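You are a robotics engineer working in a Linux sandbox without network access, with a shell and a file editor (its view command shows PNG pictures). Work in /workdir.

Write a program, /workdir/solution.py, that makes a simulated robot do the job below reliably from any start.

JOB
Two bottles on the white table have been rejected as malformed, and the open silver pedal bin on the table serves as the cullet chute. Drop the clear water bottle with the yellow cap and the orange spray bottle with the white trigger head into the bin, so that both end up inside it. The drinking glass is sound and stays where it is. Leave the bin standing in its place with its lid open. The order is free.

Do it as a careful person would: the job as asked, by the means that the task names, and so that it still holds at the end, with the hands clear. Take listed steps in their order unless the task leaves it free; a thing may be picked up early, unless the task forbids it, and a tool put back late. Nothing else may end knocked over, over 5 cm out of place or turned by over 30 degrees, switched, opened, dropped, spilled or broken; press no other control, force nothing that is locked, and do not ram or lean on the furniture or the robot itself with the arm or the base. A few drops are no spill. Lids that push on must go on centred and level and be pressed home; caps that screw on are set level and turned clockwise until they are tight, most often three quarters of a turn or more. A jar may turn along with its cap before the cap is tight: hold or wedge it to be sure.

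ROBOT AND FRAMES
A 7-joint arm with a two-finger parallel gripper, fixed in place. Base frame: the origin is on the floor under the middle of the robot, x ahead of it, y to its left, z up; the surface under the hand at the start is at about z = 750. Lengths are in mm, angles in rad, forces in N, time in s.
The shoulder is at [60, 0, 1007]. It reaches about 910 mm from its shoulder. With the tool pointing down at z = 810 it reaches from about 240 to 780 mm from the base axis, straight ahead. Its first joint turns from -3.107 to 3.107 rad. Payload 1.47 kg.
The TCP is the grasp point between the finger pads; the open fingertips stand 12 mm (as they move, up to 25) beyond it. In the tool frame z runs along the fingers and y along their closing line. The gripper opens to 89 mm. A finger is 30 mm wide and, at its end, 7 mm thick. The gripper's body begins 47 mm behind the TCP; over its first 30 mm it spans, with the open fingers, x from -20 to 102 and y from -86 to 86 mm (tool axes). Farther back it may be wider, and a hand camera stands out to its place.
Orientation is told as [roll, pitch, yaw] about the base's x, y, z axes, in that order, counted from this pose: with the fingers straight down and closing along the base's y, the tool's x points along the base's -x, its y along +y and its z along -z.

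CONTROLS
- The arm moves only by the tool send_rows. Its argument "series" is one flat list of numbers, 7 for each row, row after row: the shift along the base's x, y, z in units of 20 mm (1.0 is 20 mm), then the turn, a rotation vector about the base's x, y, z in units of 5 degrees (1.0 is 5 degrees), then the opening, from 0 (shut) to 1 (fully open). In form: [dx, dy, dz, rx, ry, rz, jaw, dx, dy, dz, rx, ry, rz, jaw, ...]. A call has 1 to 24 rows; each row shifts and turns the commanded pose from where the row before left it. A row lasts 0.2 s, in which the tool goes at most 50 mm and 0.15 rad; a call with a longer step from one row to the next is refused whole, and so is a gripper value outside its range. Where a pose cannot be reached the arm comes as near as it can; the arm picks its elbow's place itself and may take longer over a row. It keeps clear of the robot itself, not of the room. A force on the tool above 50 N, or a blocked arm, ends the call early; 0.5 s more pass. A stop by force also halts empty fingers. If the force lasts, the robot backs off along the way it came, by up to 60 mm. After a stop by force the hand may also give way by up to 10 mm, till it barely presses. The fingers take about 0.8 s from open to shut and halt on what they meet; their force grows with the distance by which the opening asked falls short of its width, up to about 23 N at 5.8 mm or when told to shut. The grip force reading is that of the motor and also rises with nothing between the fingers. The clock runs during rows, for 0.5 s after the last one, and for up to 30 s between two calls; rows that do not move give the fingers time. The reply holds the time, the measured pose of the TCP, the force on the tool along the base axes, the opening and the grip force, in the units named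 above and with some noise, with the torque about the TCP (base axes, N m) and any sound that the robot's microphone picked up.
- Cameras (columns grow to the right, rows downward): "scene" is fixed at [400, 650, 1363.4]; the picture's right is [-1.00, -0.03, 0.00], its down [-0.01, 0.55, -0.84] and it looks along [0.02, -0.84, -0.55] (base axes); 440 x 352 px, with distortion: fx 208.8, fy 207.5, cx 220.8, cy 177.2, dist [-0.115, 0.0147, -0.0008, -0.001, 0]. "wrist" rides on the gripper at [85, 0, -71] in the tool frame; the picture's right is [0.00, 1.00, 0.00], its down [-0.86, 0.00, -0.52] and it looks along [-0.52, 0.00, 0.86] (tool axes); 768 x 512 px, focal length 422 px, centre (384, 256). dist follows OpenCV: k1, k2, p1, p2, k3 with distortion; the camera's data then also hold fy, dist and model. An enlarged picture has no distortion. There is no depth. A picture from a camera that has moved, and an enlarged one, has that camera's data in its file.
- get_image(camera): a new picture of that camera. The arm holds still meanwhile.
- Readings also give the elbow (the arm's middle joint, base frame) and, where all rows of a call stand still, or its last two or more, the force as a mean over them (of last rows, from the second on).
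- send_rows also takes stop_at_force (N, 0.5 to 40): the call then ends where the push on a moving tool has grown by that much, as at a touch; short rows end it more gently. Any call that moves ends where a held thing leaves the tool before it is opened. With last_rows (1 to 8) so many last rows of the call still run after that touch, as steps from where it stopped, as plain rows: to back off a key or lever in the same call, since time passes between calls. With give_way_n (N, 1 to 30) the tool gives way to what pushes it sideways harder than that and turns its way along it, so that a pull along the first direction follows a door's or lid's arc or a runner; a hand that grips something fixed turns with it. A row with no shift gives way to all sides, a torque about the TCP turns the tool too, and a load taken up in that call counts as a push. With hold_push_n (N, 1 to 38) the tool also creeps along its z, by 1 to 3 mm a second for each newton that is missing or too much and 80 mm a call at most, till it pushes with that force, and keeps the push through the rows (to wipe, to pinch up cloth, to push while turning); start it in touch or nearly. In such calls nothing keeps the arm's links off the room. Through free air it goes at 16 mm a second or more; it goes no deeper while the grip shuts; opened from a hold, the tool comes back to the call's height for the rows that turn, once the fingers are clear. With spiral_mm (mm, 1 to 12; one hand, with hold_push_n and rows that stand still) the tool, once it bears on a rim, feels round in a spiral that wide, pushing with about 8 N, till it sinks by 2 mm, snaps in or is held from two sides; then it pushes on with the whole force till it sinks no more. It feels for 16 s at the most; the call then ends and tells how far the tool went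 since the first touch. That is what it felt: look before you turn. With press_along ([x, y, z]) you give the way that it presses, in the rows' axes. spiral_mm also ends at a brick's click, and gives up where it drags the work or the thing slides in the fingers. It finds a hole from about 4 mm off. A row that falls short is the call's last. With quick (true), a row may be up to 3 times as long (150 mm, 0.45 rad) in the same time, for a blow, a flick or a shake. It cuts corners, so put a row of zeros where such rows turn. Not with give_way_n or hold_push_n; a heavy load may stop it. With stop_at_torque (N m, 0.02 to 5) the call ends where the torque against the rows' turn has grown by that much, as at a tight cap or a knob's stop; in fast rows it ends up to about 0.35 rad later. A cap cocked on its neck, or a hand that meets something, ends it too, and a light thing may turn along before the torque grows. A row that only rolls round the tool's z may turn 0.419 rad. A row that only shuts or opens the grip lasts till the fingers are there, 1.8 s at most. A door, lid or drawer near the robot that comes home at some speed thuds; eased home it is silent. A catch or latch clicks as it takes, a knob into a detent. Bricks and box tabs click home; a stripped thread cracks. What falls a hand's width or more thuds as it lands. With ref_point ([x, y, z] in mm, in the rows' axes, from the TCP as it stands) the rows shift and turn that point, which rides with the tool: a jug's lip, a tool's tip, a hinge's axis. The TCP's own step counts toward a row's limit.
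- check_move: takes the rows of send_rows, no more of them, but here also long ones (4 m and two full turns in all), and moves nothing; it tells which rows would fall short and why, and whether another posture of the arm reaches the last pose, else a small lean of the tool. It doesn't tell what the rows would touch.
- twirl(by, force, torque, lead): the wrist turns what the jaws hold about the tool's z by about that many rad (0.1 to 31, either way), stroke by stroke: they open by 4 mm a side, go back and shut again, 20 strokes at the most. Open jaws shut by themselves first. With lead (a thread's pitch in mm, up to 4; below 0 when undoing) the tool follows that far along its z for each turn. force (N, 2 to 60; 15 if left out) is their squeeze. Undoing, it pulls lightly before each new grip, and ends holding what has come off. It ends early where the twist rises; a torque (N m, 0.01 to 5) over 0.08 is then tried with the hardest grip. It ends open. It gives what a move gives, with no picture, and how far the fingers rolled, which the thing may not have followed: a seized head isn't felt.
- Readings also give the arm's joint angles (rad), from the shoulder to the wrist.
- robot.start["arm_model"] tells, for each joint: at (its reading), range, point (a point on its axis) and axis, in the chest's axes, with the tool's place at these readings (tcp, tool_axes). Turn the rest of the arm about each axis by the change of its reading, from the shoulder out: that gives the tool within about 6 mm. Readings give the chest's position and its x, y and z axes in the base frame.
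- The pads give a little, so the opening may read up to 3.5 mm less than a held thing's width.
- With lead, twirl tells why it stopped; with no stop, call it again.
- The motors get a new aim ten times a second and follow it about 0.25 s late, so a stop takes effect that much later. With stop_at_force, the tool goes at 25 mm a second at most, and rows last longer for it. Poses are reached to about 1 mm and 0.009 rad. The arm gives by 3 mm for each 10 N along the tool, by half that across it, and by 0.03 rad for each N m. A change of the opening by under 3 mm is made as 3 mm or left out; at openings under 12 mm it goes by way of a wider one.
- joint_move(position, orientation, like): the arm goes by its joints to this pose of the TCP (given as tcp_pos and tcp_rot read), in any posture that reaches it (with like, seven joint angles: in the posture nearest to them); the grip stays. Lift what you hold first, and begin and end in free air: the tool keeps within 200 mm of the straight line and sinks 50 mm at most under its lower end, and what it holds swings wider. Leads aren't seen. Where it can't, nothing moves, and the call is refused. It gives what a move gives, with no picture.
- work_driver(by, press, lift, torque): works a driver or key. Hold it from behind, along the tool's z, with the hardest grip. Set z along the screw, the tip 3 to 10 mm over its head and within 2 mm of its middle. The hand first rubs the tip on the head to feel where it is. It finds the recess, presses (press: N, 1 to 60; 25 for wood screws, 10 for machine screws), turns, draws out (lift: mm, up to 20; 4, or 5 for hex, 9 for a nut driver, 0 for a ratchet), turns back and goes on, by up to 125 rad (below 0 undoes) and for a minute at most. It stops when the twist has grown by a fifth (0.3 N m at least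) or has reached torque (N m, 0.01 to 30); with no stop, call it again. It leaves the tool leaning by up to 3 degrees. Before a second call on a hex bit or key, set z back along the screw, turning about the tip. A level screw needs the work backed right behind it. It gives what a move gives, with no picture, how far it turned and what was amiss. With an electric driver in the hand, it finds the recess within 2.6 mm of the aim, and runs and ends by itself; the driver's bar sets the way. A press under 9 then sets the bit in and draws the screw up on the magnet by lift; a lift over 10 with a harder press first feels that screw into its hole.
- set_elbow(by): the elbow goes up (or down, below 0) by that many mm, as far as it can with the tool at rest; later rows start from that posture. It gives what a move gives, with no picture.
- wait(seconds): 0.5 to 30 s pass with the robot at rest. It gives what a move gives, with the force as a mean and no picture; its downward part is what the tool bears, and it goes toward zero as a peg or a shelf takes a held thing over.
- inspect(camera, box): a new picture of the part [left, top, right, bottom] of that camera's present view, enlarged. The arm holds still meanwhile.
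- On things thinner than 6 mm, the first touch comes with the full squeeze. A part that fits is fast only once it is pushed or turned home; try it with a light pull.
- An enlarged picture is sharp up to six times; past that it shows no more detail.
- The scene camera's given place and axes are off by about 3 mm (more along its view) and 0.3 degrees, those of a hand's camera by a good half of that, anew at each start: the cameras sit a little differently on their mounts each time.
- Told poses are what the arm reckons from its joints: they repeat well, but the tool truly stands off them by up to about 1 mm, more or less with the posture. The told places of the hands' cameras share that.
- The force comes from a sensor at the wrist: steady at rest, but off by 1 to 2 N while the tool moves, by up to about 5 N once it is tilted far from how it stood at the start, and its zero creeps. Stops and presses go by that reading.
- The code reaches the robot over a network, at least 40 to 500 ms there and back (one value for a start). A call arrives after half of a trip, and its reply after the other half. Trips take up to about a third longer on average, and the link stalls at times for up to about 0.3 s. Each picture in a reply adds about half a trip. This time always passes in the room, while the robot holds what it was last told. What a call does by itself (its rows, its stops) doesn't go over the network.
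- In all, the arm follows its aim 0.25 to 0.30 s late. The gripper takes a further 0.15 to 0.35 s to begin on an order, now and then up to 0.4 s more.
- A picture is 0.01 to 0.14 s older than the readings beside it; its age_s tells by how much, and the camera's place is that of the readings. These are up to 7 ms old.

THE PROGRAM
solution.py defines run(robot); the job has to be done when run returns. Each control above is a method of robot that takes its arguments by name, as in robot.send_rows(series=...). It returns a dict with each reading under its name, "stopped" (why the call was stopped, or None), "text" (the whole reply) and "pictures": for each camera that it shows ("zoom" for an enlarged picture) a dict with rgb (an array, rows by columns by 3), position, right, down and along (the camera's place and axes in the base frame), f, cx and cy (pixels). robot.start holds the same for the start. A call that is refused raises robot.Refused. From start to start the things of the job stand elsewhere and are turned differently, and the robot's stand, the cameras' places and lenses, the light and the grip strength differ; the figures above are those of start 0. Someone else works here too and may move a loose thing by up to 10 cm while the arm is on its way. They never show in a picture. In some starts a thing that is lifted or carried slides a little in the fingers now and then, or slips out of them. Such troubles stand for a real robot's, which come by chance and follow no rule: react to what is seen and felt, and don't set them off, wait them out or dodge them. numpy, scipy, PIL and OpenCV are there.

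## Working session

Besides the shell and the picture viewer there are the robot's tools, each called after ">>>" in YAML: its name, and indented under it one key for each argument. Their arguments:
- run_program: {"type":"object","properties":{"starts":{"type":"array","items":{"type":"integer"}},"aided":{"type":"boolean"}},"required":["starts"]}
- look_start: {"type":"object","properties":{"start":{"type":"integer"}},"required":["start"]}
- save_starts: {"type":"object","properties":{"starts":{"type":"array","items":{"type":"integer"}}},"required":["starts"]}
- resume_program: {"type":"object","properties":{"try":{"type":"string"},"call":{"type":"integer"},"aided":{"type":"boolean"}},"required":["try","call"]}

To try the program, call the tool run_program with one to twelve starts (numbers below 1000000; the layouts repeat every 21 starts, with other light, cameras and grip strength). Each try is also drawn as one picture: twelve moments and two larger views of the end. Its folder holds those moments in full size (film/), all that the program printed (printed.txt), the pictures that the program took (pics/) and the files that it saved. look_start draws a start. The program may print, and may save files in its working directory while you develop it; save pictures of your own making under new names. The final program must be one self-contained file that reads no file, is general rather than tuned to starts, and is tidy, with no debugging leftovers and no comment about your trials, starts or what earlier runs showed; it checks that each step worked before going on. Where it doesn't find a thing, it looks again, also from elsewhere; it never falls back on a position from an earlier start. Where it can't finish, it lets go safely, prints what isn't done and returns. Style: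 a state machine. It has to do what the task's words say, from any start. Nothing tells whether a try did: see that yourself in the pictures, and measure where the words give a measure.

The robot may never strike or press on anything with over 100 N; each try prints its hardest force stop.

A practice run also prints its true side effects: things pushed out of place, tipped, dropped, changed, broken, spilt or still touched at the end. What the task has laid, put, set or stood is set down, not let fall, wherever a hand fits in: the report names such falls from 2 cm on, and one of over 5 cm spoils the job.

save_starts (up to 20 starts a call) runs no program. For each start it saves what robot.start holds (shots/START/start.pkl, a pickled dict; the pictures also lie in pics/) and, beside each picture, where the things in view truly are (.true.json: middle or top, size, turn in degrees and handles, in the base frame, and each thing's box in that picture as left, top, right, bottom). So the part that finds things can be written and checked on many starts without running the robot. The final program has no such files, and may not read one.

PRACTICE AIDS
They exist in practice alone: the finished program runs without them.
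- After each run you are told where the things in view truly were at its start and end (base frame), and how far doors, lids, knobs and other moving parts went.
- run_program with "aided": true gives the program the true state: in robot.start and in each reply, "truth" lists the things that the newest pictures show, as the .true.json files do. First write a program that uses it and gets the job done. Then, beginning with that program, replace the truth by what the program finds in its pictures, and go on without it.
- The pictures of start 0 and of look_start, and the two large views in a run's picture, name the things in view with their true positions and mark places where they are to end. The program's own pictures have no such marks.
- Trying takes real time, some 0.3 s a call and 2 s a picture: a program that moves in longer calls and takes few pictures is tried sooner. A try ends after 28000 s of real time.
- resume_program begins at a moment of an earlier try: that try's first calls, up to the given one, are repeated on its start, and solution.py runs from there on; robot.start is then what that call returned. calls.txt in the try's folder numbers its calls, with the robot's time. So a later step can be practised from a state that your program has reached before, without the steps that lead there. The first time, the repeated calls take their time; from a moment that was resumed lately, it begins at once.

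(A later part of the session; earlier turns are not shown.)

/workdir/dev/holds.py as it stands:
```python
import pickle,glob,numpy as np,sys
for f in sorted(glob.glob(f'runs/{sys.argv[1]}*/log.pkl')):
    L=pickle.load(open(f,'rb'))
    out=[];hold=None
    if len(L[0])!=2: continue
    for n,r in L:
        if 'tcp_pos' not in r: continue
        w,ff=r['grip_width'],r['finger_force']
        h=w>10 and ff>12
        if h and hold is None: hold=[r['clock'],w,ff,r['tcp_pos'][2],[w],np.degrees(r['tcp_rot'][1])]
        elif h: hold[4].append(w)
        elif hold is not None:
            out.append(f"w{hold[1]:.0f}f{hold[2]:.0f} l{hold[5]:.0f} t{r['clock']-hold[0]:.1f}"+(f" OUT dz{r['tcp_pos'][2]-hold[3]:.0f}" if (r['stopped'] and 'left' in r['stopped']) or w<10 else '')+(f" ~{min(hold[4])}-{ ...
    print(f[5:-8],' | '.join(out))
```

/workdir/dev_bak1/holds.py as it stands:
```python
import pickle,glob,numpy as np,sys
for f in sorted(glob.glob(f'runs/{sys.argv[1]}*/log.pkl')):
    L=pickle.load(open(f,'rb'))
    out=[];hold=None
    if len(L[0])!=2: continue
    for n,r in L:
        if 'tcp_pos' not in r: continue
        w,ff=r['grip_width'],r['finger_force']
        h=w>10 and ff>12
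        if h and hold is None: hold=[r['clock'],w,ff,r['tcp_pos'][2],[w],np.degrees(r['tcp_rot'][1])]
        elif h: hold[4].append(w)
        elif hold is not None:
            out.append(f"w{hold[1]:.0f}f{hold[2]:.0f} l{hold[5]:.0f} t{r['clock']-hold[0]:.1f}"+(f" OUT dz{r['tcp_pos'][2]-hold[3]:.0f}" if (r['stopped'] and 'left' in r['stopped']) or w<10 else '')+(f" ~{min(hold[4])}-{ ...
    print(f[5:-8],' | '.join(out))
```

```bash
cd /workdir; python3 dev/holds.py 016 | grep -E "start(37|38|46|9) "; for s in 38 9 37; do echo == $s; grep -E "^(survey|choose|withdraw)" runs/016_start$s/notes.txt | sed 's/array//g;s/np.float[0-9]*//g;s/ bottle//g;s/  */ /g' | cut -c1-250 | tail -n +4; done; head -2 runs/016_start38/notes.txt | tail -1 | cut -c200-330
```

```text
016_start37 w31f28 l30 t21.6 | w24f28 l30 t1.4 OUT dz96 | w24f28 l45 t1.5 OUT dz93 | w24f28 l30 t19.2
016_start38 w31f28 l30 t15.7 | w24f28 l45 t7.4 | w24f28 l45 t1.9 OUT dz132 | w80f28 l-9 t2.1 OUT dz111 | w80f28 l-25 t17.3
016_start46 w31f28 l30 t18.6 | w24f28 l45 t1.5 OUT dz91 | w24f28 l60 t1.5 OUT dz97 | w24f27 l45 t1.8 OUT dz102 | w24f28 l60 t18.8
016_start9 w31f20 l30 t23.0 | w24f20 l45 t8.0 | w80f20 l-24 t19.6
== 38
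choose 41 68.2 cpu 2.7 [ 480.8 -65.5 1337.2] 88.8 ('spray', ([661. , 416.5, 962. ]), (45.0), 24, (3.9), 4, 7) {}
withdraw 55 96.5 cpu 0.0 [ 657.3 380.4 1137.3] 88.8 {}
survey 76 121.4 cpu 4.0 [ 220.2 223.3 1477.2] 88.8 (([525.5, -32.9, 750. ]), 168, [('spray', ([669.8, 381.1, 862. ]), ([90., 90., 0.]))], ([702.5, 535. ])) {'b': ([0.87], 3.74), 'g': (1.829343)}
choose 76 121.4 cpu 2.1 [ 220.2 223.3 1477.2] 88.8 ('spray', ([659.7, 379.1, 962. ]), (45.0), 24, (3.9), 4, 7) {}
withdraw 89 147.1 cpu 0.0 [ 658.5 381.5 1093.2] 88.8 {}
survey 120 193.4 cpu 13.9 [ 233. 515.4 1050.5] 88.8 (([525. , -33.7, 750. ]), 168, [('spray', ([562.3, 550.4, 772.9]), ([89.9, 5.4, 95.4]))], ([720., 545.])) {'b': ([0.42, 0.79], 5.49), 'g': (2.1068144)}
choose 120 193.4 cpu 4.2 [ 233. 515.4 1050.5] 88.8 ('spray', ([569.3, 502.7, 781. ]), (10.0), 82, (12.9), 4, 4) {}
withdraw 135 229.3 cpu 0.0 [567.6 504.7 892.5] 88.8 {}
survey 166 278.2 cpu 17.8 [ 279.9 705.5 1051.3] 88.8 (([525.6, -33.4, 750. ]), 168, [('spray', ([564. , 546.4, 773.1]), ([92. , 5.3, 94.9]))], ([720., 545.])) {'b': ([0.46, 0.78], 5.2), 'g': (2.166852)}
choose 166 278.2 cpu 4.2 [ 279.9 705.5 1051.3] 88.8 ('spray', ([573.7, 499.3, 782.6]), (25.0), 82, (13.0), 4, 5) {}
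withdraw 186 326.0 cpu 0.0 [ 535.9 2.5 1170.9] 88.8 {}
choose 191 330.8 cpu 0.0 [ 514.4 -29.7 1200.3] 88.8 ('spray', ([571.3, 502. , 782.6]), (25.0), 82, (13.0), 4, 5) {}
== 9
choose 44 77.0 cpu 5.5 [ 460.2 -12. 1330.2] 88.8 ('spray', ([431.2, 572.3, 962. ]), (45.0), 24, (7.1), 8, 7) {}
withdraw 62 112.1 cpu 0.0 [ 559.6 382. 1336.7] 88.8 {}
survey 88 144.7 cpu 9.6 [ 647.6 339.4 1058.4] 88.8 (([556. , -12.1, 750. ]), 24, [('spray', ([440.5, 567.9, 862. ]), ([90., 90., 0.]))], ([600., 655.])) {'b': ([0.38, 0.78], 1.84)}
survey 111 180.7 cpu 16.9 [ 372.6 27.6 1051.2] 88.8 (([555. , -12.2, 750. ]), 22, [('spray', ([669. , 207.8, 776. ]), ([86. , 7. , 95.7]))], ([600. , 657.5])) {'b': ([0.41, 0.76], 3.81), 'g': (1.9649885)}
choose 111 180.7 cpu 4.4 [ 372.6 27.6 1051.2] 88.8 ('spray', ([637.1, 243.8, 785.3]), (25.0), 82, (10.1), 4, 6) {}
withdraw 139 247.1 cpu 0.0 [ 573.4 6.7 1170.2] 88.8 {}
choose 145 254.3 cpu 0.0 [ 459.4 -10.9 1330.1] 88.8 ('spray', ([634.2, 245.6, 785.3]), (25.0), 82, (10.1), 4, 6) {}
== 37
choose 78 126.6 cpu 5.6 [ 437.3 -242.5 1339. ] 88.7 ('spray', ([356.3, 268.6, 962. ]), (30.0), 24, (4.9), 13, 4) {}
withdraw 95 157.5 cpu 0.0 [ 357.4 268.1 1057.8] 88.3 {}
survey 155 233.9 cpu 23.4 [ 57.8 269.9 1413.8] 88.3 (([ 421. , -276.3, 750. ]), 10, [('spray', ([364.6, 269.2, 862. ]), ([90., 90., 0.]))], ([550. , 147.5])) {'b': ([0.82], 5.6), 'g': (3.824038)}
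choose 155 233.9 cpu 3.3 [ 57.8 269.9 1413.8] 88.3 ('spray', ([366.7, 268.8, 962. ]), (45.0), 24, (5.2), 8, 9) {}
withdraw 169 262.8 cpu 0.0 [ 367.7 268.1 1055.3] 88.7 {}
survey 229 339.0 cpu 27.1 [ 58.3 270.2 1413.1] 88.7 (([ 421.1, -276.2, 750. ]), 12, [('spray', ([365. , 272.2, 862. ]), ([90., 90., 0.]))], ([550. , 147.5])) {'b': ([0.81], 5.64), 'g': (3.6289504)}
choose 229 339.0 cpu 5.3 [ 58.3 270.2 1413.1] 88.7 ('spray', ([354.8, 273.7, 962. ]), (30.0), 24, (5.1), 8, 4) {}
withdraw 254 388.8 cpu 0.0 [ 456.5 -244.6 1257.6] 88.7 {}
choose 260 394.1 cpu 0.0 [ 437.8 -243.2 1339.5] 88.7 ('spray', ([355.3, 271.9, 962. ]), (30.0), 24, (5.1), 8, 4) {}
62. ]), array([90., 90.,  0.]))], array([700., 535.])) {'b': ([0.87], 3.78), 'g': np.float32(1.6119971)}
```

View /workdir/runs/016_start38/film.png

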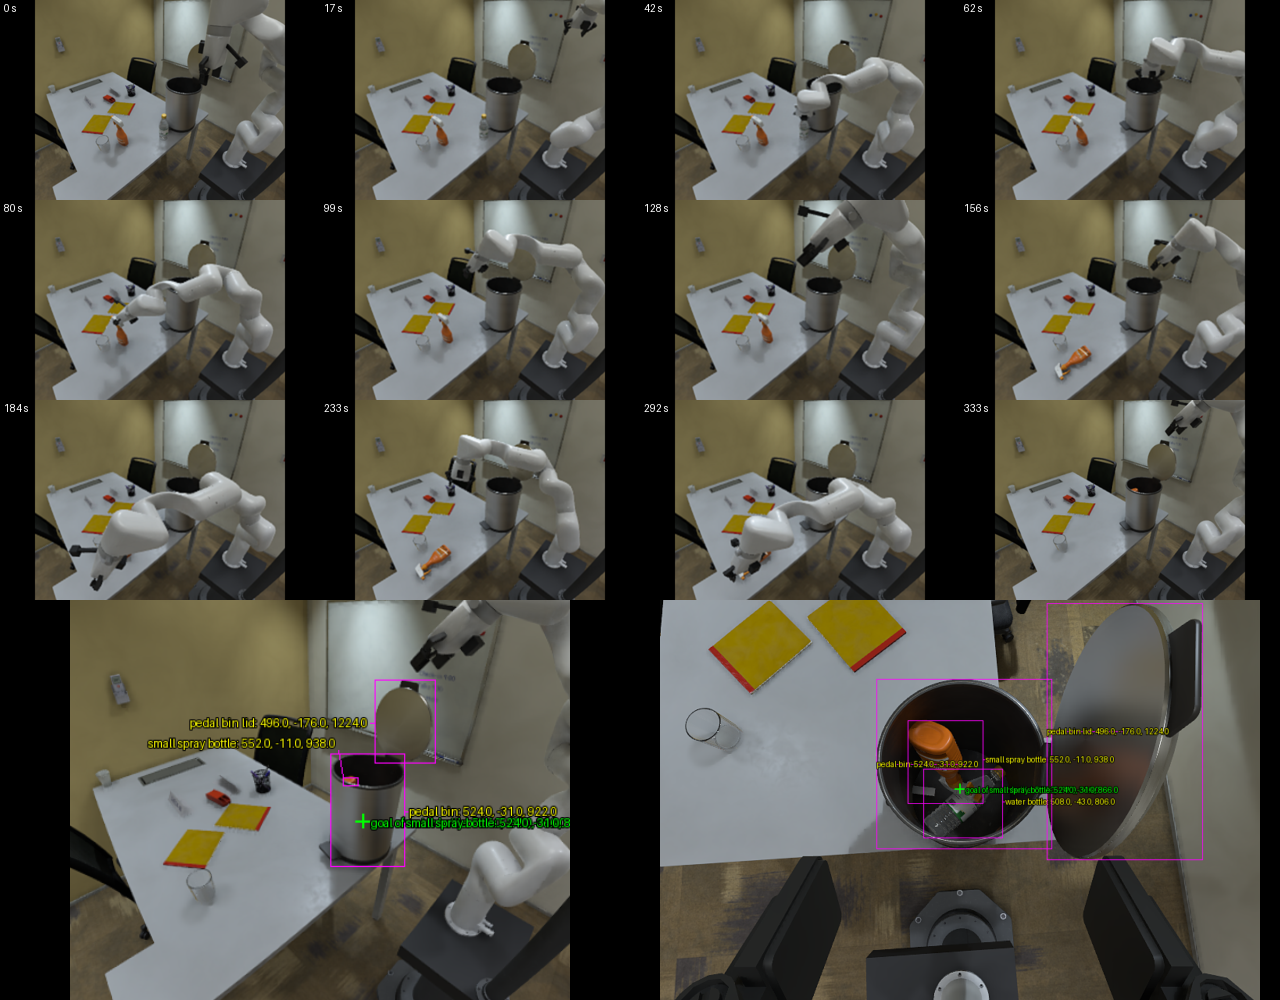

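```bash
cd /workdir; wc -l dev/p1.py dev/p2.py dev/p3.py; cat dev/mk.sh; cat dev/p1.py
```

```text
  722 dev/p1.py
  337 dev/p2.py
  376 dev/p3.py
 1435 total
cd /workdir/dev; cat p1.py p2.py p3.py tr.py > ../solution.py; [ -n "$1" ] && cat $1 >> ../solution.py; python3 -m py_compile ../solution.py
"""Drops the water bottle and the spray bottle into the open pedal bin.

The things are found by fitting their shapes to the pictures. The arm's ways are
planned with a model made of balls, round the bin and its upright lid. A state
machine (class Job, at the end) does the steps and checks each of them.
Lengths are in mm and angles in rad.
"""
from dataclasses import dataclass, field, replace
from enum import Enum, auto

import cv2
import numpy as np
from scipy.optimize import minimize
from scipy.sparse import coo_matrix
from scipy.sparse.csgraph import dijkstra
from scipy.spatial import cKDTree
from scipy.spatial.transform import Rotation

# ------------------------------------------------------------------ geometry

UP = np.array([0.0, 0.0, 1.0])
TOOL_DOWN = np.diag([-1.0, 1.0, -1.0])
TABLE_Z = 750.0


def heading(angle):
    angle = np.asarray(angle, float)
    return np.stack([np.cos(angle), np.sin(angle), np.zeros_like(angle)], -1)


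def about_z(angle):
    c, s = np.cos(angle), np.sin(angle)
    return np.array([[c, -s, 0.0], [s, c, 0.0], [0.0, 0.0, 1.0]])


def tool_axes(azimuth, lean):
    """The hand's camera is on the azimuth's side, and the fingers lean that way."""
    c, s = np.cos(lean), np.sin(lean)
    return about_z(azimuth) @ np.array([[c, 0.0, s], [0.0, -1.0, 0.0], [s, 0.0, -c]])


def full_turn(count):
    return np.linspace(0, 2 * np.pi, count, endpoint=False)


def length(vectors):
    return np.linalg.norm(vectors, axis=-1)


def outside(*excess):
    """Signed distance to a box, from how far a point is beyond each pair of faces."""
    beyond = np.sqrt(sum(np.maximum(e, 0) ** 2 for e in excess))
    return beyond + np.minimum(np.maximum.reduce(excess), 0)


def detour(points, start, end):
    """How far points lie, seen from above, from the straight way between two others."""
    way, offsets = (end - start)[:2], (points - start)[:, :2]
    share = np.clip(offsets @ way / (way @ way + 1), 0, 1)
    return length(offsets - share[:, None] * way)


def moved_balls(balls, origin, axes):
    return np.column_stack([balls[:, :3] @ axes.T + origin, balls[:, 3]])


def block(xs, ys, zs):
    return np.array([[x, y, z] for x in xs for y in ys for z in zs], float)


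def slab(side_view, thickness):
    return np.array([[x, y * thickness, z] for x, z in side_view for y in (-0.5, 0.5)])


def rings(*sections, count=16):
    """Points on level circles, each given as (radius, height)."""
    return np.vstack([radius * heading(full_turn(count)) + z * UP for radius, z in sections])


def ovals(*sections):
    """Points on level, squarish ovals, each given as (half length, half width, height)."""
    circle = heading(full_turn(20))
    oval = np.sign(circle) * np.abs(circle) ** 0.8
    return np.vstack([oval * [x, y, 0] + z * UP for x, y, z in sections])


# -------------------------------------------------------------------- things

class Part:
    """A convex part of a bottle, and how much of the bottle's colour it shows."""

    def __init__(self, corners, shade, anchor=None):
        self.corners, self.shade = corners, shade
        self.anchor = corners.mean(0) if anchor is None else anchor     # sets what hides what


@dataclass(frozen=True, eq=False)
class Kind:
    """A bottle's shape: z runs up from its base and x toward the nozzle, if it has one."""
    name: str
    colour: str
    mark: float         # the height of the coloured part by which it is spotted
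    parts: list
    plain: np.ndarray   # the part that shows by its outline only
    balls: np.ndarray


def label(side, shade):
    bend = np.array([[-32, 15], [-17, 24], [0, 26], [17, 24], [32, 15]])
    return [Part(np.array([[x, side * y, z] for x, y in (a, b) for z in (10, 58)]), shade,
                 np.array([(a - b)[1] / 50, side * (b - a)[0] / 50, 34]))
            for a, b in zip(bend, bend[1:])]


WATER = Kind(
    "water bottle", "yellow", 209,
    parts=[Part(rings((15.2, 201), (15.2, 216)), 1), Part(rings((14, 186), (14, 201)), 0)],
    plain=rings((30, 2), (32, 12), (32, 140), (26, 168), (14, 192)),
    balls=np.array([[0, 0, 24, 36], [0, 0, 55, 34], [0, 0, 85, 34], [0, 0, 115, 34],
                    [0, 0, 145, 33], [0, 0, 175, 24], [0, 0, 202, 20]], float))
SPRAY = Kind(
    "spray bottle", "orange", 75,
    parts=[Part(ovals((38, 23, 0), (41, 26, 18), (41, 26, 75)), 1, 34 * UP),
           Part(ovals((41, 26, 75), (34, 22, 94), (21, 17, 119), (13, 13, 137)), 1),
           Part(rings((13.5, 137), (13, 192)), 1),
           Part(rings((16, 163), (16, 180)), 1),
           Part(block((45, 58), (-8, 8), (204, 220)), 1),
           Part(slab([(33, 196), (45, 180), (43, 157), (39, 157)], 12), 1),
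           Part(slab([(45, 223), (45, 199), (-20, 193), (-37, 193), (-30, 223)], 25), 0),
           Part(slab([(-20, 193), (-37, 193), (-39, 180)], 25), 0),
           *label(-1, 0), *label(1, 0.8)],
    plain=slab([(45, 223), (45, 199), (-39, 180), (-30, 223)], 24),
    balls=np.array(
        [[x, 0, z, 30] for x in (-16, 16) for z in (22, 50, 78)]
        + [[-9, 0, 108, 26], [9, 0, 108, 26], [0, 0, 140, 18], [0, 0, 170, 20], [-20, 0, 198, 26],
           [5, 0, 208, 21], [30, 0, 208, 21], [49, 0, 212, 14], [39, 0, 180, 13],
           [40, 0, 160, 12]], float))


@dataclass(eq=False)
class Bottle:
    kind: Kind
    origin: np.ndarray
    axes: np.ndarray

    @property
    def standing(self):
        return self.axes[2, 2] > 0.9

    @property
    def middle(self):
        return self.at([0, 0, 105])

    @property
    def mark(self):
        return self.at([0, 0, self.kind.mark])

    @property
    def balls(self):
        return moved_balls(self.kind.balls, self.origin, self.axes)

    def at(self, points):
        return np.asarray(points, float) @ self.axes.T + self.origin

    def shift_from(self, other):
        return length(self.balls - other.balls).max()

    def turned(self, turn, shift=0.0):
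        return placed(self.kind, self.mark + shift,
                      Rotation.from_rotvec(turn).as_matrix() @ self.axes)

    def resting(self):
        """Raised or lowered until it touches the table."""
        corners = self.at(np.vstack([self.kind.plain, *(part.corners for part in self.kind.parts)]))
        return replace(self, origin=self.origin + (TABLE_Z - corners[:, 2].min()) * UP)


def placed(kind, mark, axes):
    return Bottle(kind, mark - kind.mark * axes[:, 2], axes)


@dataclass(eq=False)
class Bin:
    """The pedal bin: its foot's middle, and the direction in which its hinge lies."""
    foot: np.ndarray
    hinge: float

    INNER, OUTER, HEIGHT, FLOOR = 116.0, 125.0, 345.0, 24.0
    LID_HEIGHT, LID_TILT = 474.0, 0.07
    LID = (rings((125, 134), (125, 145), (100, 154), (60, 161), (0, 163), count=60)
           @ [[LID_TILT, 0, 1], [0, 1, 0], [1, 0, 0]] + LID_HEIGHT * UP)
    TAB = block((144, 152), (-36, 36), (598, 615))
    PEDAL = block((-170, -120), (-48, 48), (32, 39))

    @property
    def mouth(self):
        return self.foot + self.HEIGHT * UP

    def rim(self, radius):
        return self.mouth + rings((radius, 0), count=120)

    def at(self, points):
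        return points @ about_z(-self.hinge) + self.foot

    def distance(self, points, hollow):
        x, y, z = np.moveaxis((points - self.foot) @ about_z(self.hinge), -1, 0)
        radius, side, rise = np.hypot(x, y), np.abs(y), z - self.LID_HEIGHT
        wall = radius - self.OUTER
        if hollow:
            wall = np.maximum(wall, self.INNER - 2 - radius)
        depth = x - self.LID_TILT * rise
        body = outside(wall, z - self.HEIGHT - 2)
        lid = outside(np.abs(depth - 147) - 15, np.hypot(y, rise) - self.OUTER)
        tab = outside(np.abs(depth - 140) - 8, side - 38, np.abs(rise) - 146)
        hinge = outside(np.abs(x - 128) - 18, side - 38, np.abs(z - 340) - 22)
        pedal = outside(np.abs(x + 145) - 28, side - 50, z - 38)
        return np.minimum.reduce([body, lid, tab, hinge, pedal])


GLASS_RADIUS, GLASS_HEIGHT = 39.0, 92.0


# ----------------------------------------------------------------------- arm

class Arm:
    """Kinematics for many postures at once. Frames 0 to 6 are the links, 7 is the tool."""
    OFFSETS = np.array([[0, 0, 0], [0, 0, 0], [0, -293, 0], [52.5, 0, 0], [77.5, -342.5, 0],
                        [0, 0, 0], [76, 97, 0]], float)
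    TWISTS = Rotation.from_euler(
        "x", [[0], [-90], [90], [90], [90], [90], [-90]], degrees=True).as_matrix()
    SIGNS = np.array([1.0, 1, 1, -1, 1, 1, 1])
    ZEROS = np.array([0, 0, 0, np.pi, 0, 0, 0])
    TOOL_LENGTH = 149.8
    FULL_OPENING = 89.0
    EYE = np.array([85.0, 0.0, -71.0])
    SIGHT = 0.44    # the lean at which what lies under the camera shows just over the fingertips
    # Frame, place in it and radius.
    LINK_BALLS = np.array([
        [1, 0, -60, 75, 54], [1, 0, -120, 70, 54], [1, 0, -160, 10, 56],
        [2, 0, 0, -70, 54], [2, 0, 0, -5, 56], [2, 52, -10, 0, 56],
        [3, 0, 0, 70, 50], [3, 39, -35, 65, 50], [3, 78, -65, 55, 50], [3, 78, -60, 0, 54],
        [3, 78, -110, 0, 50], [3, 78, -160, 0, 48],
        [4, 0, 0, -135, 47], [4, 0, 25, -95, 47], [4, 0, 55, -50, 46], [4, 0, 68, 0, 47],
        [5, 0, 0, 0, 48], [5, 38, 0, 0, 48], [5, 76, 0, 0, 50], [5, 38, 35, 0, 44],
        [5, 76, 45, 0, 43]], float)
    HAND_BALLS = np.array([
        [0, 0, -165, 44], [0, -55, -165, 16], [0, -18, -125, 42], [0, 18, -125, 42],
        [0, -20, -84, 41], [0, 20, -84, 41], [0, -38, -60, 22], [0, 38, -60, 22],
        [-45, 0, -90, 22], [-45, 0, -108, 22], [55, 0, -110, 14], [72, 0, -97, 12],
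        [92, 0, -80, 23]], float)

    def __init__(self, start):
        model = start["arm_model"]
        self.shoulder = np.add(start["chest position"], model["point"][0])
        self.low, self.high = np.array(model["range"], float).T + [[0.12], [-0.12]]
        self.low[[3, 5]] = 0.66, -1.3
        self.high[[3, 5]] = 2.75, 2.55

    def frames(self, postures):
        angles = np.atleast_2d(postures) * self.SIGNS + self.ZEROS
        turns = np.zeros(angles.shape + (3, 3))
        turns[..., 0, 0] = turns[..., 1, 1] = np.cos(angles)
        turns[..., 1, 0] = np.sin(angles)
        turns[..., 0, 1] = -turns[..., 1, 0]
        turns[..., 2, 2] = 1
        axes, place = np.tile(np.eye(3), (len(angles), 1, 1)), self.shoulder
        places, all_axes = [], []
        for joint in range(7):
            place = place + axes @ self.OFFSETS[joint]
            axes = axes @ self.TWISTS[joint] @ turns[:, joint]
            places.append(place)
            all_axes.append(axes)
        places.append(place + self.TOOL_LENGTH * axes[:, :, 2])
        return np.stack(places, 1), np.stack(all_axes + [axes], 1)

    def tool(self, postures):
        places, axes = self.frames(postures)
        return places[:, 7], axes[:, 7]

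    def azimuth(self, points):
        offset = np.asarray(points) - self.shoulder
        return np.arctan2(offset[..., 1], offset[..., 0])

    def jacobian(self, places, axes):
        spin = axes[:, :7, :, 2] * self.SIGNS[:, None]
        shift = np.cross(spin, (places[:, 7:] - places[:, :7]) / 300)
        return np.concatenate([shift, spin], 2).transpose(0, 2, 1)

    def corrected(self, postures, jacobian, error, pull=0.0):
        """One damped step toward no error; the pull acts as far as the task leaves it free."""
        pull = np.broadcast_to(pull, postures.shape)
        back = jacobian.transpose(0, 2, 1)
        rest = error[..., None] - jacobian @ pull[..., None]
        damped = jacobian @ back + 2e-4 * np.eye(error.shape[1])
        step = pull + (back @ np.linalg.solve(damped, rest))[..., 0]
        step *= 0.35 / np.maximum(np.abs(step).max(1, keepdims=True), 0.35)
        return np.clip(postures + step, self.low, self.high)

    def solve(self, points, axes, seeds, rounds=8, settling=0):
        """Postures near the seeds for these tool poses, and which of them get there."""
        postures = seeds = np.atleast_2d(seeds)
        for done in range(rounds):
            places, frames = self.frames(postures)
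            turn = Rotation.from_matrix(axes @ frames[:, 7].transpose(0, 2, 1)).as_rotvec()
            error = np.hstack([(points - places[:, 7]) / 300, turn])
            pull = (seeds - postures) * [0, 0, 0.5, 0, 0.25, 0, 0] * (done < settling)
            postures = self.corrected(postures, self.jacobian(places, frames), error, pull)
        return postures, length(error) < 0.004

    def reach(self, points, axes, swivel=0.0):
        """Postures with the elbow up, or swivelled aside, for these tool poses."""
        seeds = np.tile([0.0, 0.15, 0.0, 1.6, 0.0, 0.0, 0.0], (len(points), 1))
        toward = self.azimuth(points - 250 * axes[:, :, 2])
        seeds[:, 0], seeds[:, 2] = toward + swivel, -swivel
        outward = (axes[:, :, 2] * heading(toward)).sum(1)
        seeds[:, 5] = 1.4 - np.arctan2(outward, -axes[:, 2, 2])
        wanted = np.einsum("nij,ni->nj", self.tool(seeds)[1], axes[:, :, 1])
        seeds[:, 6] = np.arctan2(-wanted[:, 0], wanted[:, 1])
        return self.solve(points, axes, np.clip(seeds, self.low, self.high), 22, 15)

    def levelled(self, postures, up):
        """The nearest postures in which the tool's direction `up` points upward."""
        for _ in range(8):
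            places, frames = self.frames(postures)
            error = np.cross(frames[:, 7] @ up, UP)[:, :2]
            postures = self.corrected(postures, self.jacobian(places, frames)[:, 3:5], error)
        return postures

    def strain(self, postures):
        """How awkward postures are: twisted, near a joint's end or nearly singular."""
        room = np.minimum(postures - self.low, self.high - postures)
        weakest = np.linalg.svd(self.jacobian(*self.frames(postures)), compute_uv=False)[:, -1]
        return (postures ** 2 @ [0, 0, 0.2, 0, 0.15, 0, 0.04]
                + 3 * np.maximum(0.3 - room, 0).sum(1) + 12 * np.maximum(0.2 - weakest, 0))

    def hand_balls(self, opening):
        half, ahead = opening / 2, 13 * (1 - (opening / self.FULL_OPENING) ** 2)
        finger = np.array(
            [[x, half + 5, ahead + z, 12] for x in (-7, 7) for z in (3, -14)]
            + [[0, half + 14, ahead - 34, 19], [0, 44 + 0.74 * half, -38 - half / 2, 15]])
        return np.vstack([self.HAND_BALLS, finger, finger * [1, -1, 1, 1]])

    def balls(self, postures, tool_balls):
        """Centres and radii of the links' balls, followed by those that ride with the tool."""
        places, axes = self.frames(postures)
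        groups = [(link, self.LINK_BALLS[self.LINK_BALLS[:, 0] == link, 1:4])
                  for link in range(1, 6)] + [(7, tool_balls[:, :3])]
        centres = [places[:, link, None] + local @ axes[:, link].transpose(0, 2, 1)
                   for link, local in groups]
        return np.concatenate(centres, 1), np.r_[self.LINK_BALLS[:, 4], tool_balls[:, 3]]
< truncated lines 357-416 >
...ck([self.arm.hand_balls(self.opening), load]))
        x, y, z = np.moveaxis(centres - self.arm.shoulder, -1, 0)
        spread = np.hypot(x, y)
        mast = np.hypot(x + 165, y - 172) - 45
        mast_head = np.sqrt((x + 125) ** 2 + (y - 150) ** 2 + (z - 550) ** 2) - 105
        if self.bin:
            tall = self.bin.distance(centres, self.into_bin)
        else:
            tall = outside(265 - spread, -x, centres[..., 2] - TABLE_Z - 620)
        room = np.minimum.reduce([mast, mast_head, tall, centres[..., 2] - self.floor])
        for ball in self.things:
            room = np.minimum(room, length(centres - ball[:3]) - ball[3])
        far = np.s_[:, np.argmax(Arm.LINK_BALLS[:, 0] == 5):]
        room[far] = np.minimum(room[far], outside(spread[far] - 135, z[far] - 70))
        for near in range(7):
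            room[far] = np.minimum(
                room[far], length(centres[far] - centres[:, near, None]) - radii[near])
        return (room - radii).min(1)


def crowding(clearance):
    return (np.maximum(COMFORT - clearance, 0) / (COMFORT - MARGIN)) ** 2


def make_grasp(bottle, point, axes, width, lean, cost):
    balls = moved_balls(bottle.balls, -point @ axes, axes.T)
    return Grasp(point, axes, Hold(balls, width, lean, bottle.standing), cost)


def carried_along(grasp, bottle, moved, cost=0.0):
    """The grasp as it would be if it moved with the bottle."""
    turn = moved.axes @ bottle.axes.T
    return Grasp(moved.origin + turn @ (grasp.point - bottle.origin), turn @ grasp.axes,
                 grasp.hold, grasp.cost + cost)


def standing_grasps(bottle):
    """By the cap, or by the sides of the spray head and clear of the trigger."""
    grasps = []
    for lean in np.radians([0, 15, 30, 45, 60, 72, 84]):
        if bottle.kind is WATER:
            width, spots = 31, [(0, [0, 0, 207])]
            turns = [(angle, 0) for angle in full_turn(24)]
        else:
            ahead = np.interp(lean, [0.5, 0.8, 1.3], [0, 11, 20])
            width, spots = 24, [(0, [-2, 0, 212]), (np.pi, [ahead, 0, 212])]
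            # Jaws that come askew turn the head into line as they shut.
            turns = [(angle, 5 * abs(angle)) for angle in np.radians([0, -15, 15, -30, 30])]
        for side, spot in spots:
            grasp = make_grasp(bottle, bottle.at(spot), bottle.axes @ tool_axes(side, lean), width,
                               lean, 2 * max(lean - 0.9, 0) + spot[0] / 40)
            grasps += [carried_along(grasp, bottle, bottle.turned([0, 0, angle]), cost)
                       for angle, cost in turns]
    return grasps


def fallen_grasps(bottle):
    """By the body. The end on the camera's side is the upper one over the bin."""
    grasps = []
    for head_first in (False, True):
        frame = bottle.axes * ([1, -1, -1] if head_first else 1)
        side = np.arctan2(-frame[2, 1], -frame[2, 0])
        width, back, heights = 63, 4, (100, 125, 70)
        if bottle.kind is SPRAY:
            quarters = round(side / (np.pi / 2))
            side, heights = quarters * np.pi / 2, (64, 48)
            width, back = (82, 2) if quarters % 2 else (52, 12)
        if width == 82 and not head_first:
            continue    # the spray head would not pass between the open jaws
        for height in heights:
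            for slant in np.radians([0, -15, 15, -30, 30, -43, 43]):
                point = bottle.at([0, 0, height]) - (back + 6 * abs(slant)) * frame @ heading(side)
                lean = np.pi / 2 + slant
                grasp = make_grasp(bottle, point, frame @ tool_axes(side, lean), width,
                                   np.clip(1.35, lean - 0.5, lean),
                                   3 * abs(slant) + abs(height - 100) / 20)
                gaps = (length(Arm.HAND_BALLS[:, None, :3] - grasp.hold.balls[:, :3])
                        - Arm.HAND_BALLS[:, 3:] - grasp.hold.balls[:, 3])
                if gaps.min() > -4:
                    grasps.append(grasp)
    return [carried_along(grasp, bottle, bottle.turned(roll * bottle.axes[:, 2]), 6 * abs(roll))
            for grasp in grasps for roll in (0, -0.14, 0.14, -0.28, 0.28)]


@dataclass(eq=False)
class Pick:
    grasp: Grasp
    hover: np.ndarray
    before: np.ndarray
    lifted: np.ndarray
    cost: float


def plan_picks(space, bottle):
    """The ways to take a bottle. The space holds the other things only."""
    arm = space.arm
    if bottle.standing:
        grasps, swivels, margin = standing_grasps(bottle), SWIVELS, MARGIN
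    else:
        grasps, swivels, margin = fallen_grasps(bottle), (*SWIVELS, -1.6, 1.6), 4.0
    grasps = [grasp for grasp in grasps for _ in swivels]
    points, axes = np.array([g.point for g in grasps]), np.array([g.axes for g in grasps])
    at, good = arm.reach(points, axes, np.resize(swivels, len(grasps)))
    cost = np.array([g.cost for g in grasps]) + arm.strain(at)
    room = space.clearance(at)

    def follow(postures, start, end):
        nonlocal good, room
        for share in (0.25, 0.5, 0.75, 1.0):
            onward, reached = arm.solve(start + share * (end - start), axes, postures)
            good = good & reached & (np.abs(onward - postures).max(1) < 0.45)
            room = np.minimum(room, space.clearance(onward))
            postures = onward
        return postures

    standoffs = points - STANDOFF * axes[:, :, 2]
    before = follow(at, points, standoffs)
    inward = -heading(arm.azimuth(points))
    hover = follow(before, standoffs, standoffs + 80 * UP + 25 * inward)
    lifted = follow(at, points, points + LIFT * UP)
    cost += 0.5 * (arm.strain(before) + arm.strain(lifted)) + 2 * crowding(room)
    return [Pick(grasps[i], hover[i], before[i], lifted[i], cost[i])
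            for i in np.flatnonzero(good & (room > margin))]


@dataclass(eq=False)
class Drop:
    way: np.ndarray     # postures from over the rim straight down to where the hand opens
    cost: float


def plan_drops(space, hold, contents):
    """The ways to lower a held bottle into the bin: deep, by the wall and beside the contents."""
    arm, pail = space.arm, space.bin
    points, axes, cost = [], [], []
    for azimuth in arm.azimuth(pail.foot) + np.radians(np.arange(-120, 121, 20)):
        frame = tool_axes(azimuth, hold.lean)
        balls = moved_balls(hold.balls, 0, frame)
        lowest, highest = (balls[:, :3] - balls[:, 3:]).min(0), (balls[:, :3] + balls[:, 3:]).max(0)
        hand = moved_balls(Arm.HAND_BALLS, -35 * UP, frame)
        underside = np.r_[(lowest + highest)[:2] / 2, min(lowest[2], *(hand[:, 2] - hand[:, 3]))]
        for side in heading(full_turn(10)):
            for offset in (62, 54, 46, 38) if hold.hanging else (30, 15, 0):
                point = pail.mouth + offset * side + 32 * UP - underside
                flat = (balls[:, :3] + point)[:, :2]
                if (length(flat - pail.foot[:2]) + balls[:, 3]).max() < Bin.INNER - 3 - MARGIN:
                    points.append(point)
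                    axes.append(frame)
                    cost.append(landing_cost(flat, balls[:, 3], contents) - offset / 60)
                    break
    points, axes, cost = (np.repeat(v, len(SWIVELS), 0) for v in (points, axes, cost))
    postures, good = arm.reach(points, axes, np.resize(SWIVELS, len(points)))
    inside = replace(space, hold=hold, opening=hold.release_opening, into_bin=True,
                     floor=TABLE_Z + Bin.FLOOR - 10, things=np.vstack([space.things, contents]))
    good[good] = inside.clearance(postures[good]) > MARGIN + 4
    points, axes, cost, postures = points[good], axes[good], cost[good], postures[good]
    if not len(points):
        return []
    bare = replace(inside, hold=None)
    room = bare.clearance(postures)
    levels, costs = [postures], [2 * crowding(room) + arm.strain(postures)]
    going = np.ones(len(points), bool)
    for depth in range(30, 361, 30):
        lower, reached = arm.solve(points - depth * UP, axes, levels[-1])
        going &= reached & (np.abs(lower - levels[-1]).max(1) < 0.4)
        going[going] = inside.clearance(lower[going]) > MARGIN
        room = np.minimum(room, bare.clearance(lower))
        fall = (360 - depth) / 80 + max(90 - depth, 0) / 20
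        levels.append(lower)
        costs.append(np.where(going, costs[0] + 2 * crowding(room) + fall, np.inf))
    levels, costs = np.stack(levels, 1), np.stack(costs[1:], 1) + cost[:, None]
    return [Drop(levels[i, :costs[i].argmin() + 2], costs[i].min())
            for i in np.flatnonzero(np.isfinite(costs.min(1)))]


def landing_cost(centres, radii, contents):
    """Grows with the height of what lies under or close beside a falling bottle."""
    if not len(contents):
        return 0.0
    gap = (length(contents[:, None, :2] - centres) - radii).min(1)
    return (np.clip(1 - gap / 70, 0, 1.3) * (contents[:, 2] - TABLE_Z + 60)).max() / 35


def plan_route(space, start, goal):
    """Postures that lead from start to goal with the joints moving evenly, and their cost."""
    arm, rng = space.arm, np.random.default_rng(0)
    up = space.hold.up if space.hold and space.hold.hanging else None
    need = min(MARGIN + 6, space.clearance([start, goal]).min() - 2)

    def leg_costs(starts, ends):
        spans = length(ends - starts)
        counts = np.ceil(spans / 0.05).astype(int) + 1
        leg = np.repeat(np.arange(len(spans)), counts)
        first = np.cumsum(counts) - counts
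        share = (np.arange(len(leg)) - first[leg] + 0.5) / counts[leg]
        postures = starts[leg] + share[:, None] * (ends - starts)[leg]
        room = space.clearance(postures)
        rate = np.where(room > need, 1 + 6 * crowding(room), np.inf)
        if space.hold:
            points, axes = arm.tool(postures)
            rate += detour(points, *arm.tool([start, goal])[0]) / 60
            if up is not None:
                tilt = np.arccos(np.clip(axes[:, 2] @ up, -1, 1))
                rate += np.where(tilt < 0.12, 10 * tilt, np.inf)
        return 0.12 + spans * np.add.reduceat(rate, first) / counts

    def best_through(kept, samples):
        samples = np.clip(samples, arm.low, arm.high)
        if up is not None:
            samples = arm.levelled(samples, up)
        nodes = np.vstack([start, goal, *kept, samples[space.clearance(samples) > need]])
        near = cKDTree(nodes).query(nodes, min(9, len(nodes)))[1]
        chain = [0, *range(2, 2 + len(kept)), 1]
        pairs = {(min(i, j), max(i, j)) for i, row in enumerate(near) for j in row if i != j}
        pairs |= {(i, j) for i in chain for j in chain if i < j}
        a, b = np.array(sorted(pairs)).T
        costs = leg_costs(nodes[a], nodes[b])
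        free = np.isfinite(costs)
        graph = coo_matrix((costs[free], (a[free], b[free])), (len(nodes),) * 2)
        total, onward = dijkstra(graph.tocsr(), False, 1, return_predecessors=True)
        way = [0]
        while onward[way[-1]] >= 0:
            way.append(onward[way[-1]])
        return nodes[way], total[0]

    def scattered(way, count, spread):
        at = rng.random(count) * (len(way) - 1)
        on_way = np.column_stack([np.interp(at, range(len(way)), joint) for joint in way.T])
        return on_way + rng.normal(size=(count, 7)) * spread * rng.random((count, 1))

    way = np.array([start, goal])
    cost = leg_costs(way[:1], way[1:])[0]
    if cost < 0.4 + 1.3 * length(goal - start):
        return way, cost
    for count, spread in ((120, 0.4), (350, 0.7), (800, 1.0)):
        samples = scattered(np.array([start, goal]), count, spread)
        drawn_in = rng.random((count, 1)) ** 2 * [0, 1, 1, 1, 1, 1, 0]
        way, cost = best_through([], samples + drawn_in * ([0, -0.55, 0, 1.3, 0, 1.5, 0] - samples))
        if np.isfinite(cost):
            break
    else:
        return None, np.inf
    for spread in (0.35, 0.2, 0.1):
        way, cost = best_through(way[1:-1], scattered(way, 70, spread))
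    return way, cost


def plan_carry(space, hold, start, drops):
    """The best of the drops that a route leads to: (cost, route, drop), or None."""
    loaded = replace(space, hold=hold, opening=hold.width)
    ranked = sorted(drops, key=lambda drop: drop.cost + 0.5 * length(drop.way[0] - start))
    tried, found = [], []
    for drop in ranked:
        if len(tried) == 4 or len(found) == 2:
            break
        if all(length(drop.way[0] - other) > 0.7 for other in tried):
            tried.append(drop.way[0])
            route, cost = plan_route(loaded, start, drop.way[0])
            if route is not None:
                found.append((drop.cost + 0.25 * cost, route, drop))
    return min(found, key=lambda plan: plan[0], default=None)


@dataclass(eq=False)
class Plan:
    bottle: Bottle
    pick: Pick
    route: np.ndarray
    drop: Drop


def plan_bottle(space, bottle, contents, failed):
    """The best way to bring a bottle into the bin, or None. Grasps that failed count for less."""
    drops, ranked = {}, []
    for pick in plan_picks(space, bottle):
        hold = pick.grasp.hold
        if hold not in drops:
            drops[hold] = plan_drops(space, hold, contents)
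        if drops[hold]:
            onward = min(d.cost + 0.5 * length(d.way[0] - pick.lifted) for d in drops[hold])
            doubt = 2 * sum(pick.grasp.resembles(grasp) for grasp in failed)
            ranked.append(replace(pick, cost=pick.cost + onward + doubt))
    tried = []
    for pick in sorted(ranked, key=lambda pick: pick.cost):
        if len(tried) < 5 and all(length(pick.lifted - other) > 0.4 for other in tried):
            tried.append(pick.lifted)
            carry = plan_carry(space, pick.grasp.hold, pick.lifted, drops[pick.grasp.hold])
            if carry:
                return Plan(bottle, pick, *carry[1:])
    return None


def plan_views(space, start, target, eyes, count):
    """Up to count postures, well apart, with the camera at one of the eyes and on the target."""
    arm = space.arm
    choices = [(eye, turn, swivel) for eye in eyes for turn in (0, -0.5, 0.5, -1, 1)
               for swivel in SWIVELS]
    eyes, turns, swivels = (np.array(column) for column in zip(*choices))
    azimuths, sights = arm.azimuth(target) + turns, target - eyes
    leans = Arm.SIGHT + np.arctan2((sights * heading(azimuths)).sum(1), -sights[:, 2])
    axes = np.array([tool_axes(*angles) for angles in zip(azimuths, leans)])
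    postures, good = arm.reach(eyes - axes @ Arm.EYE, axes, swivels)
    room = space.clearance(postures)
    costs = np.where(good & (room > MARGIN + 6),
                     arm.strain(postures) + 2 * crowding(room) + np.abs(turns), np.inf)
    chosen = []
    while len(chosen) < count and np.isfinite(costs).any():
        best = np.argmin(costs + 0.7 * length(postures - start))
        start, apart = postures[best], length((eyes - eyes[best])[:, :2])
        chosen.append(start)
        costs += np.where(apart < 20, np.inf, 6 * (1 - apart / (apart.max() + 1)))
    return chosen
```

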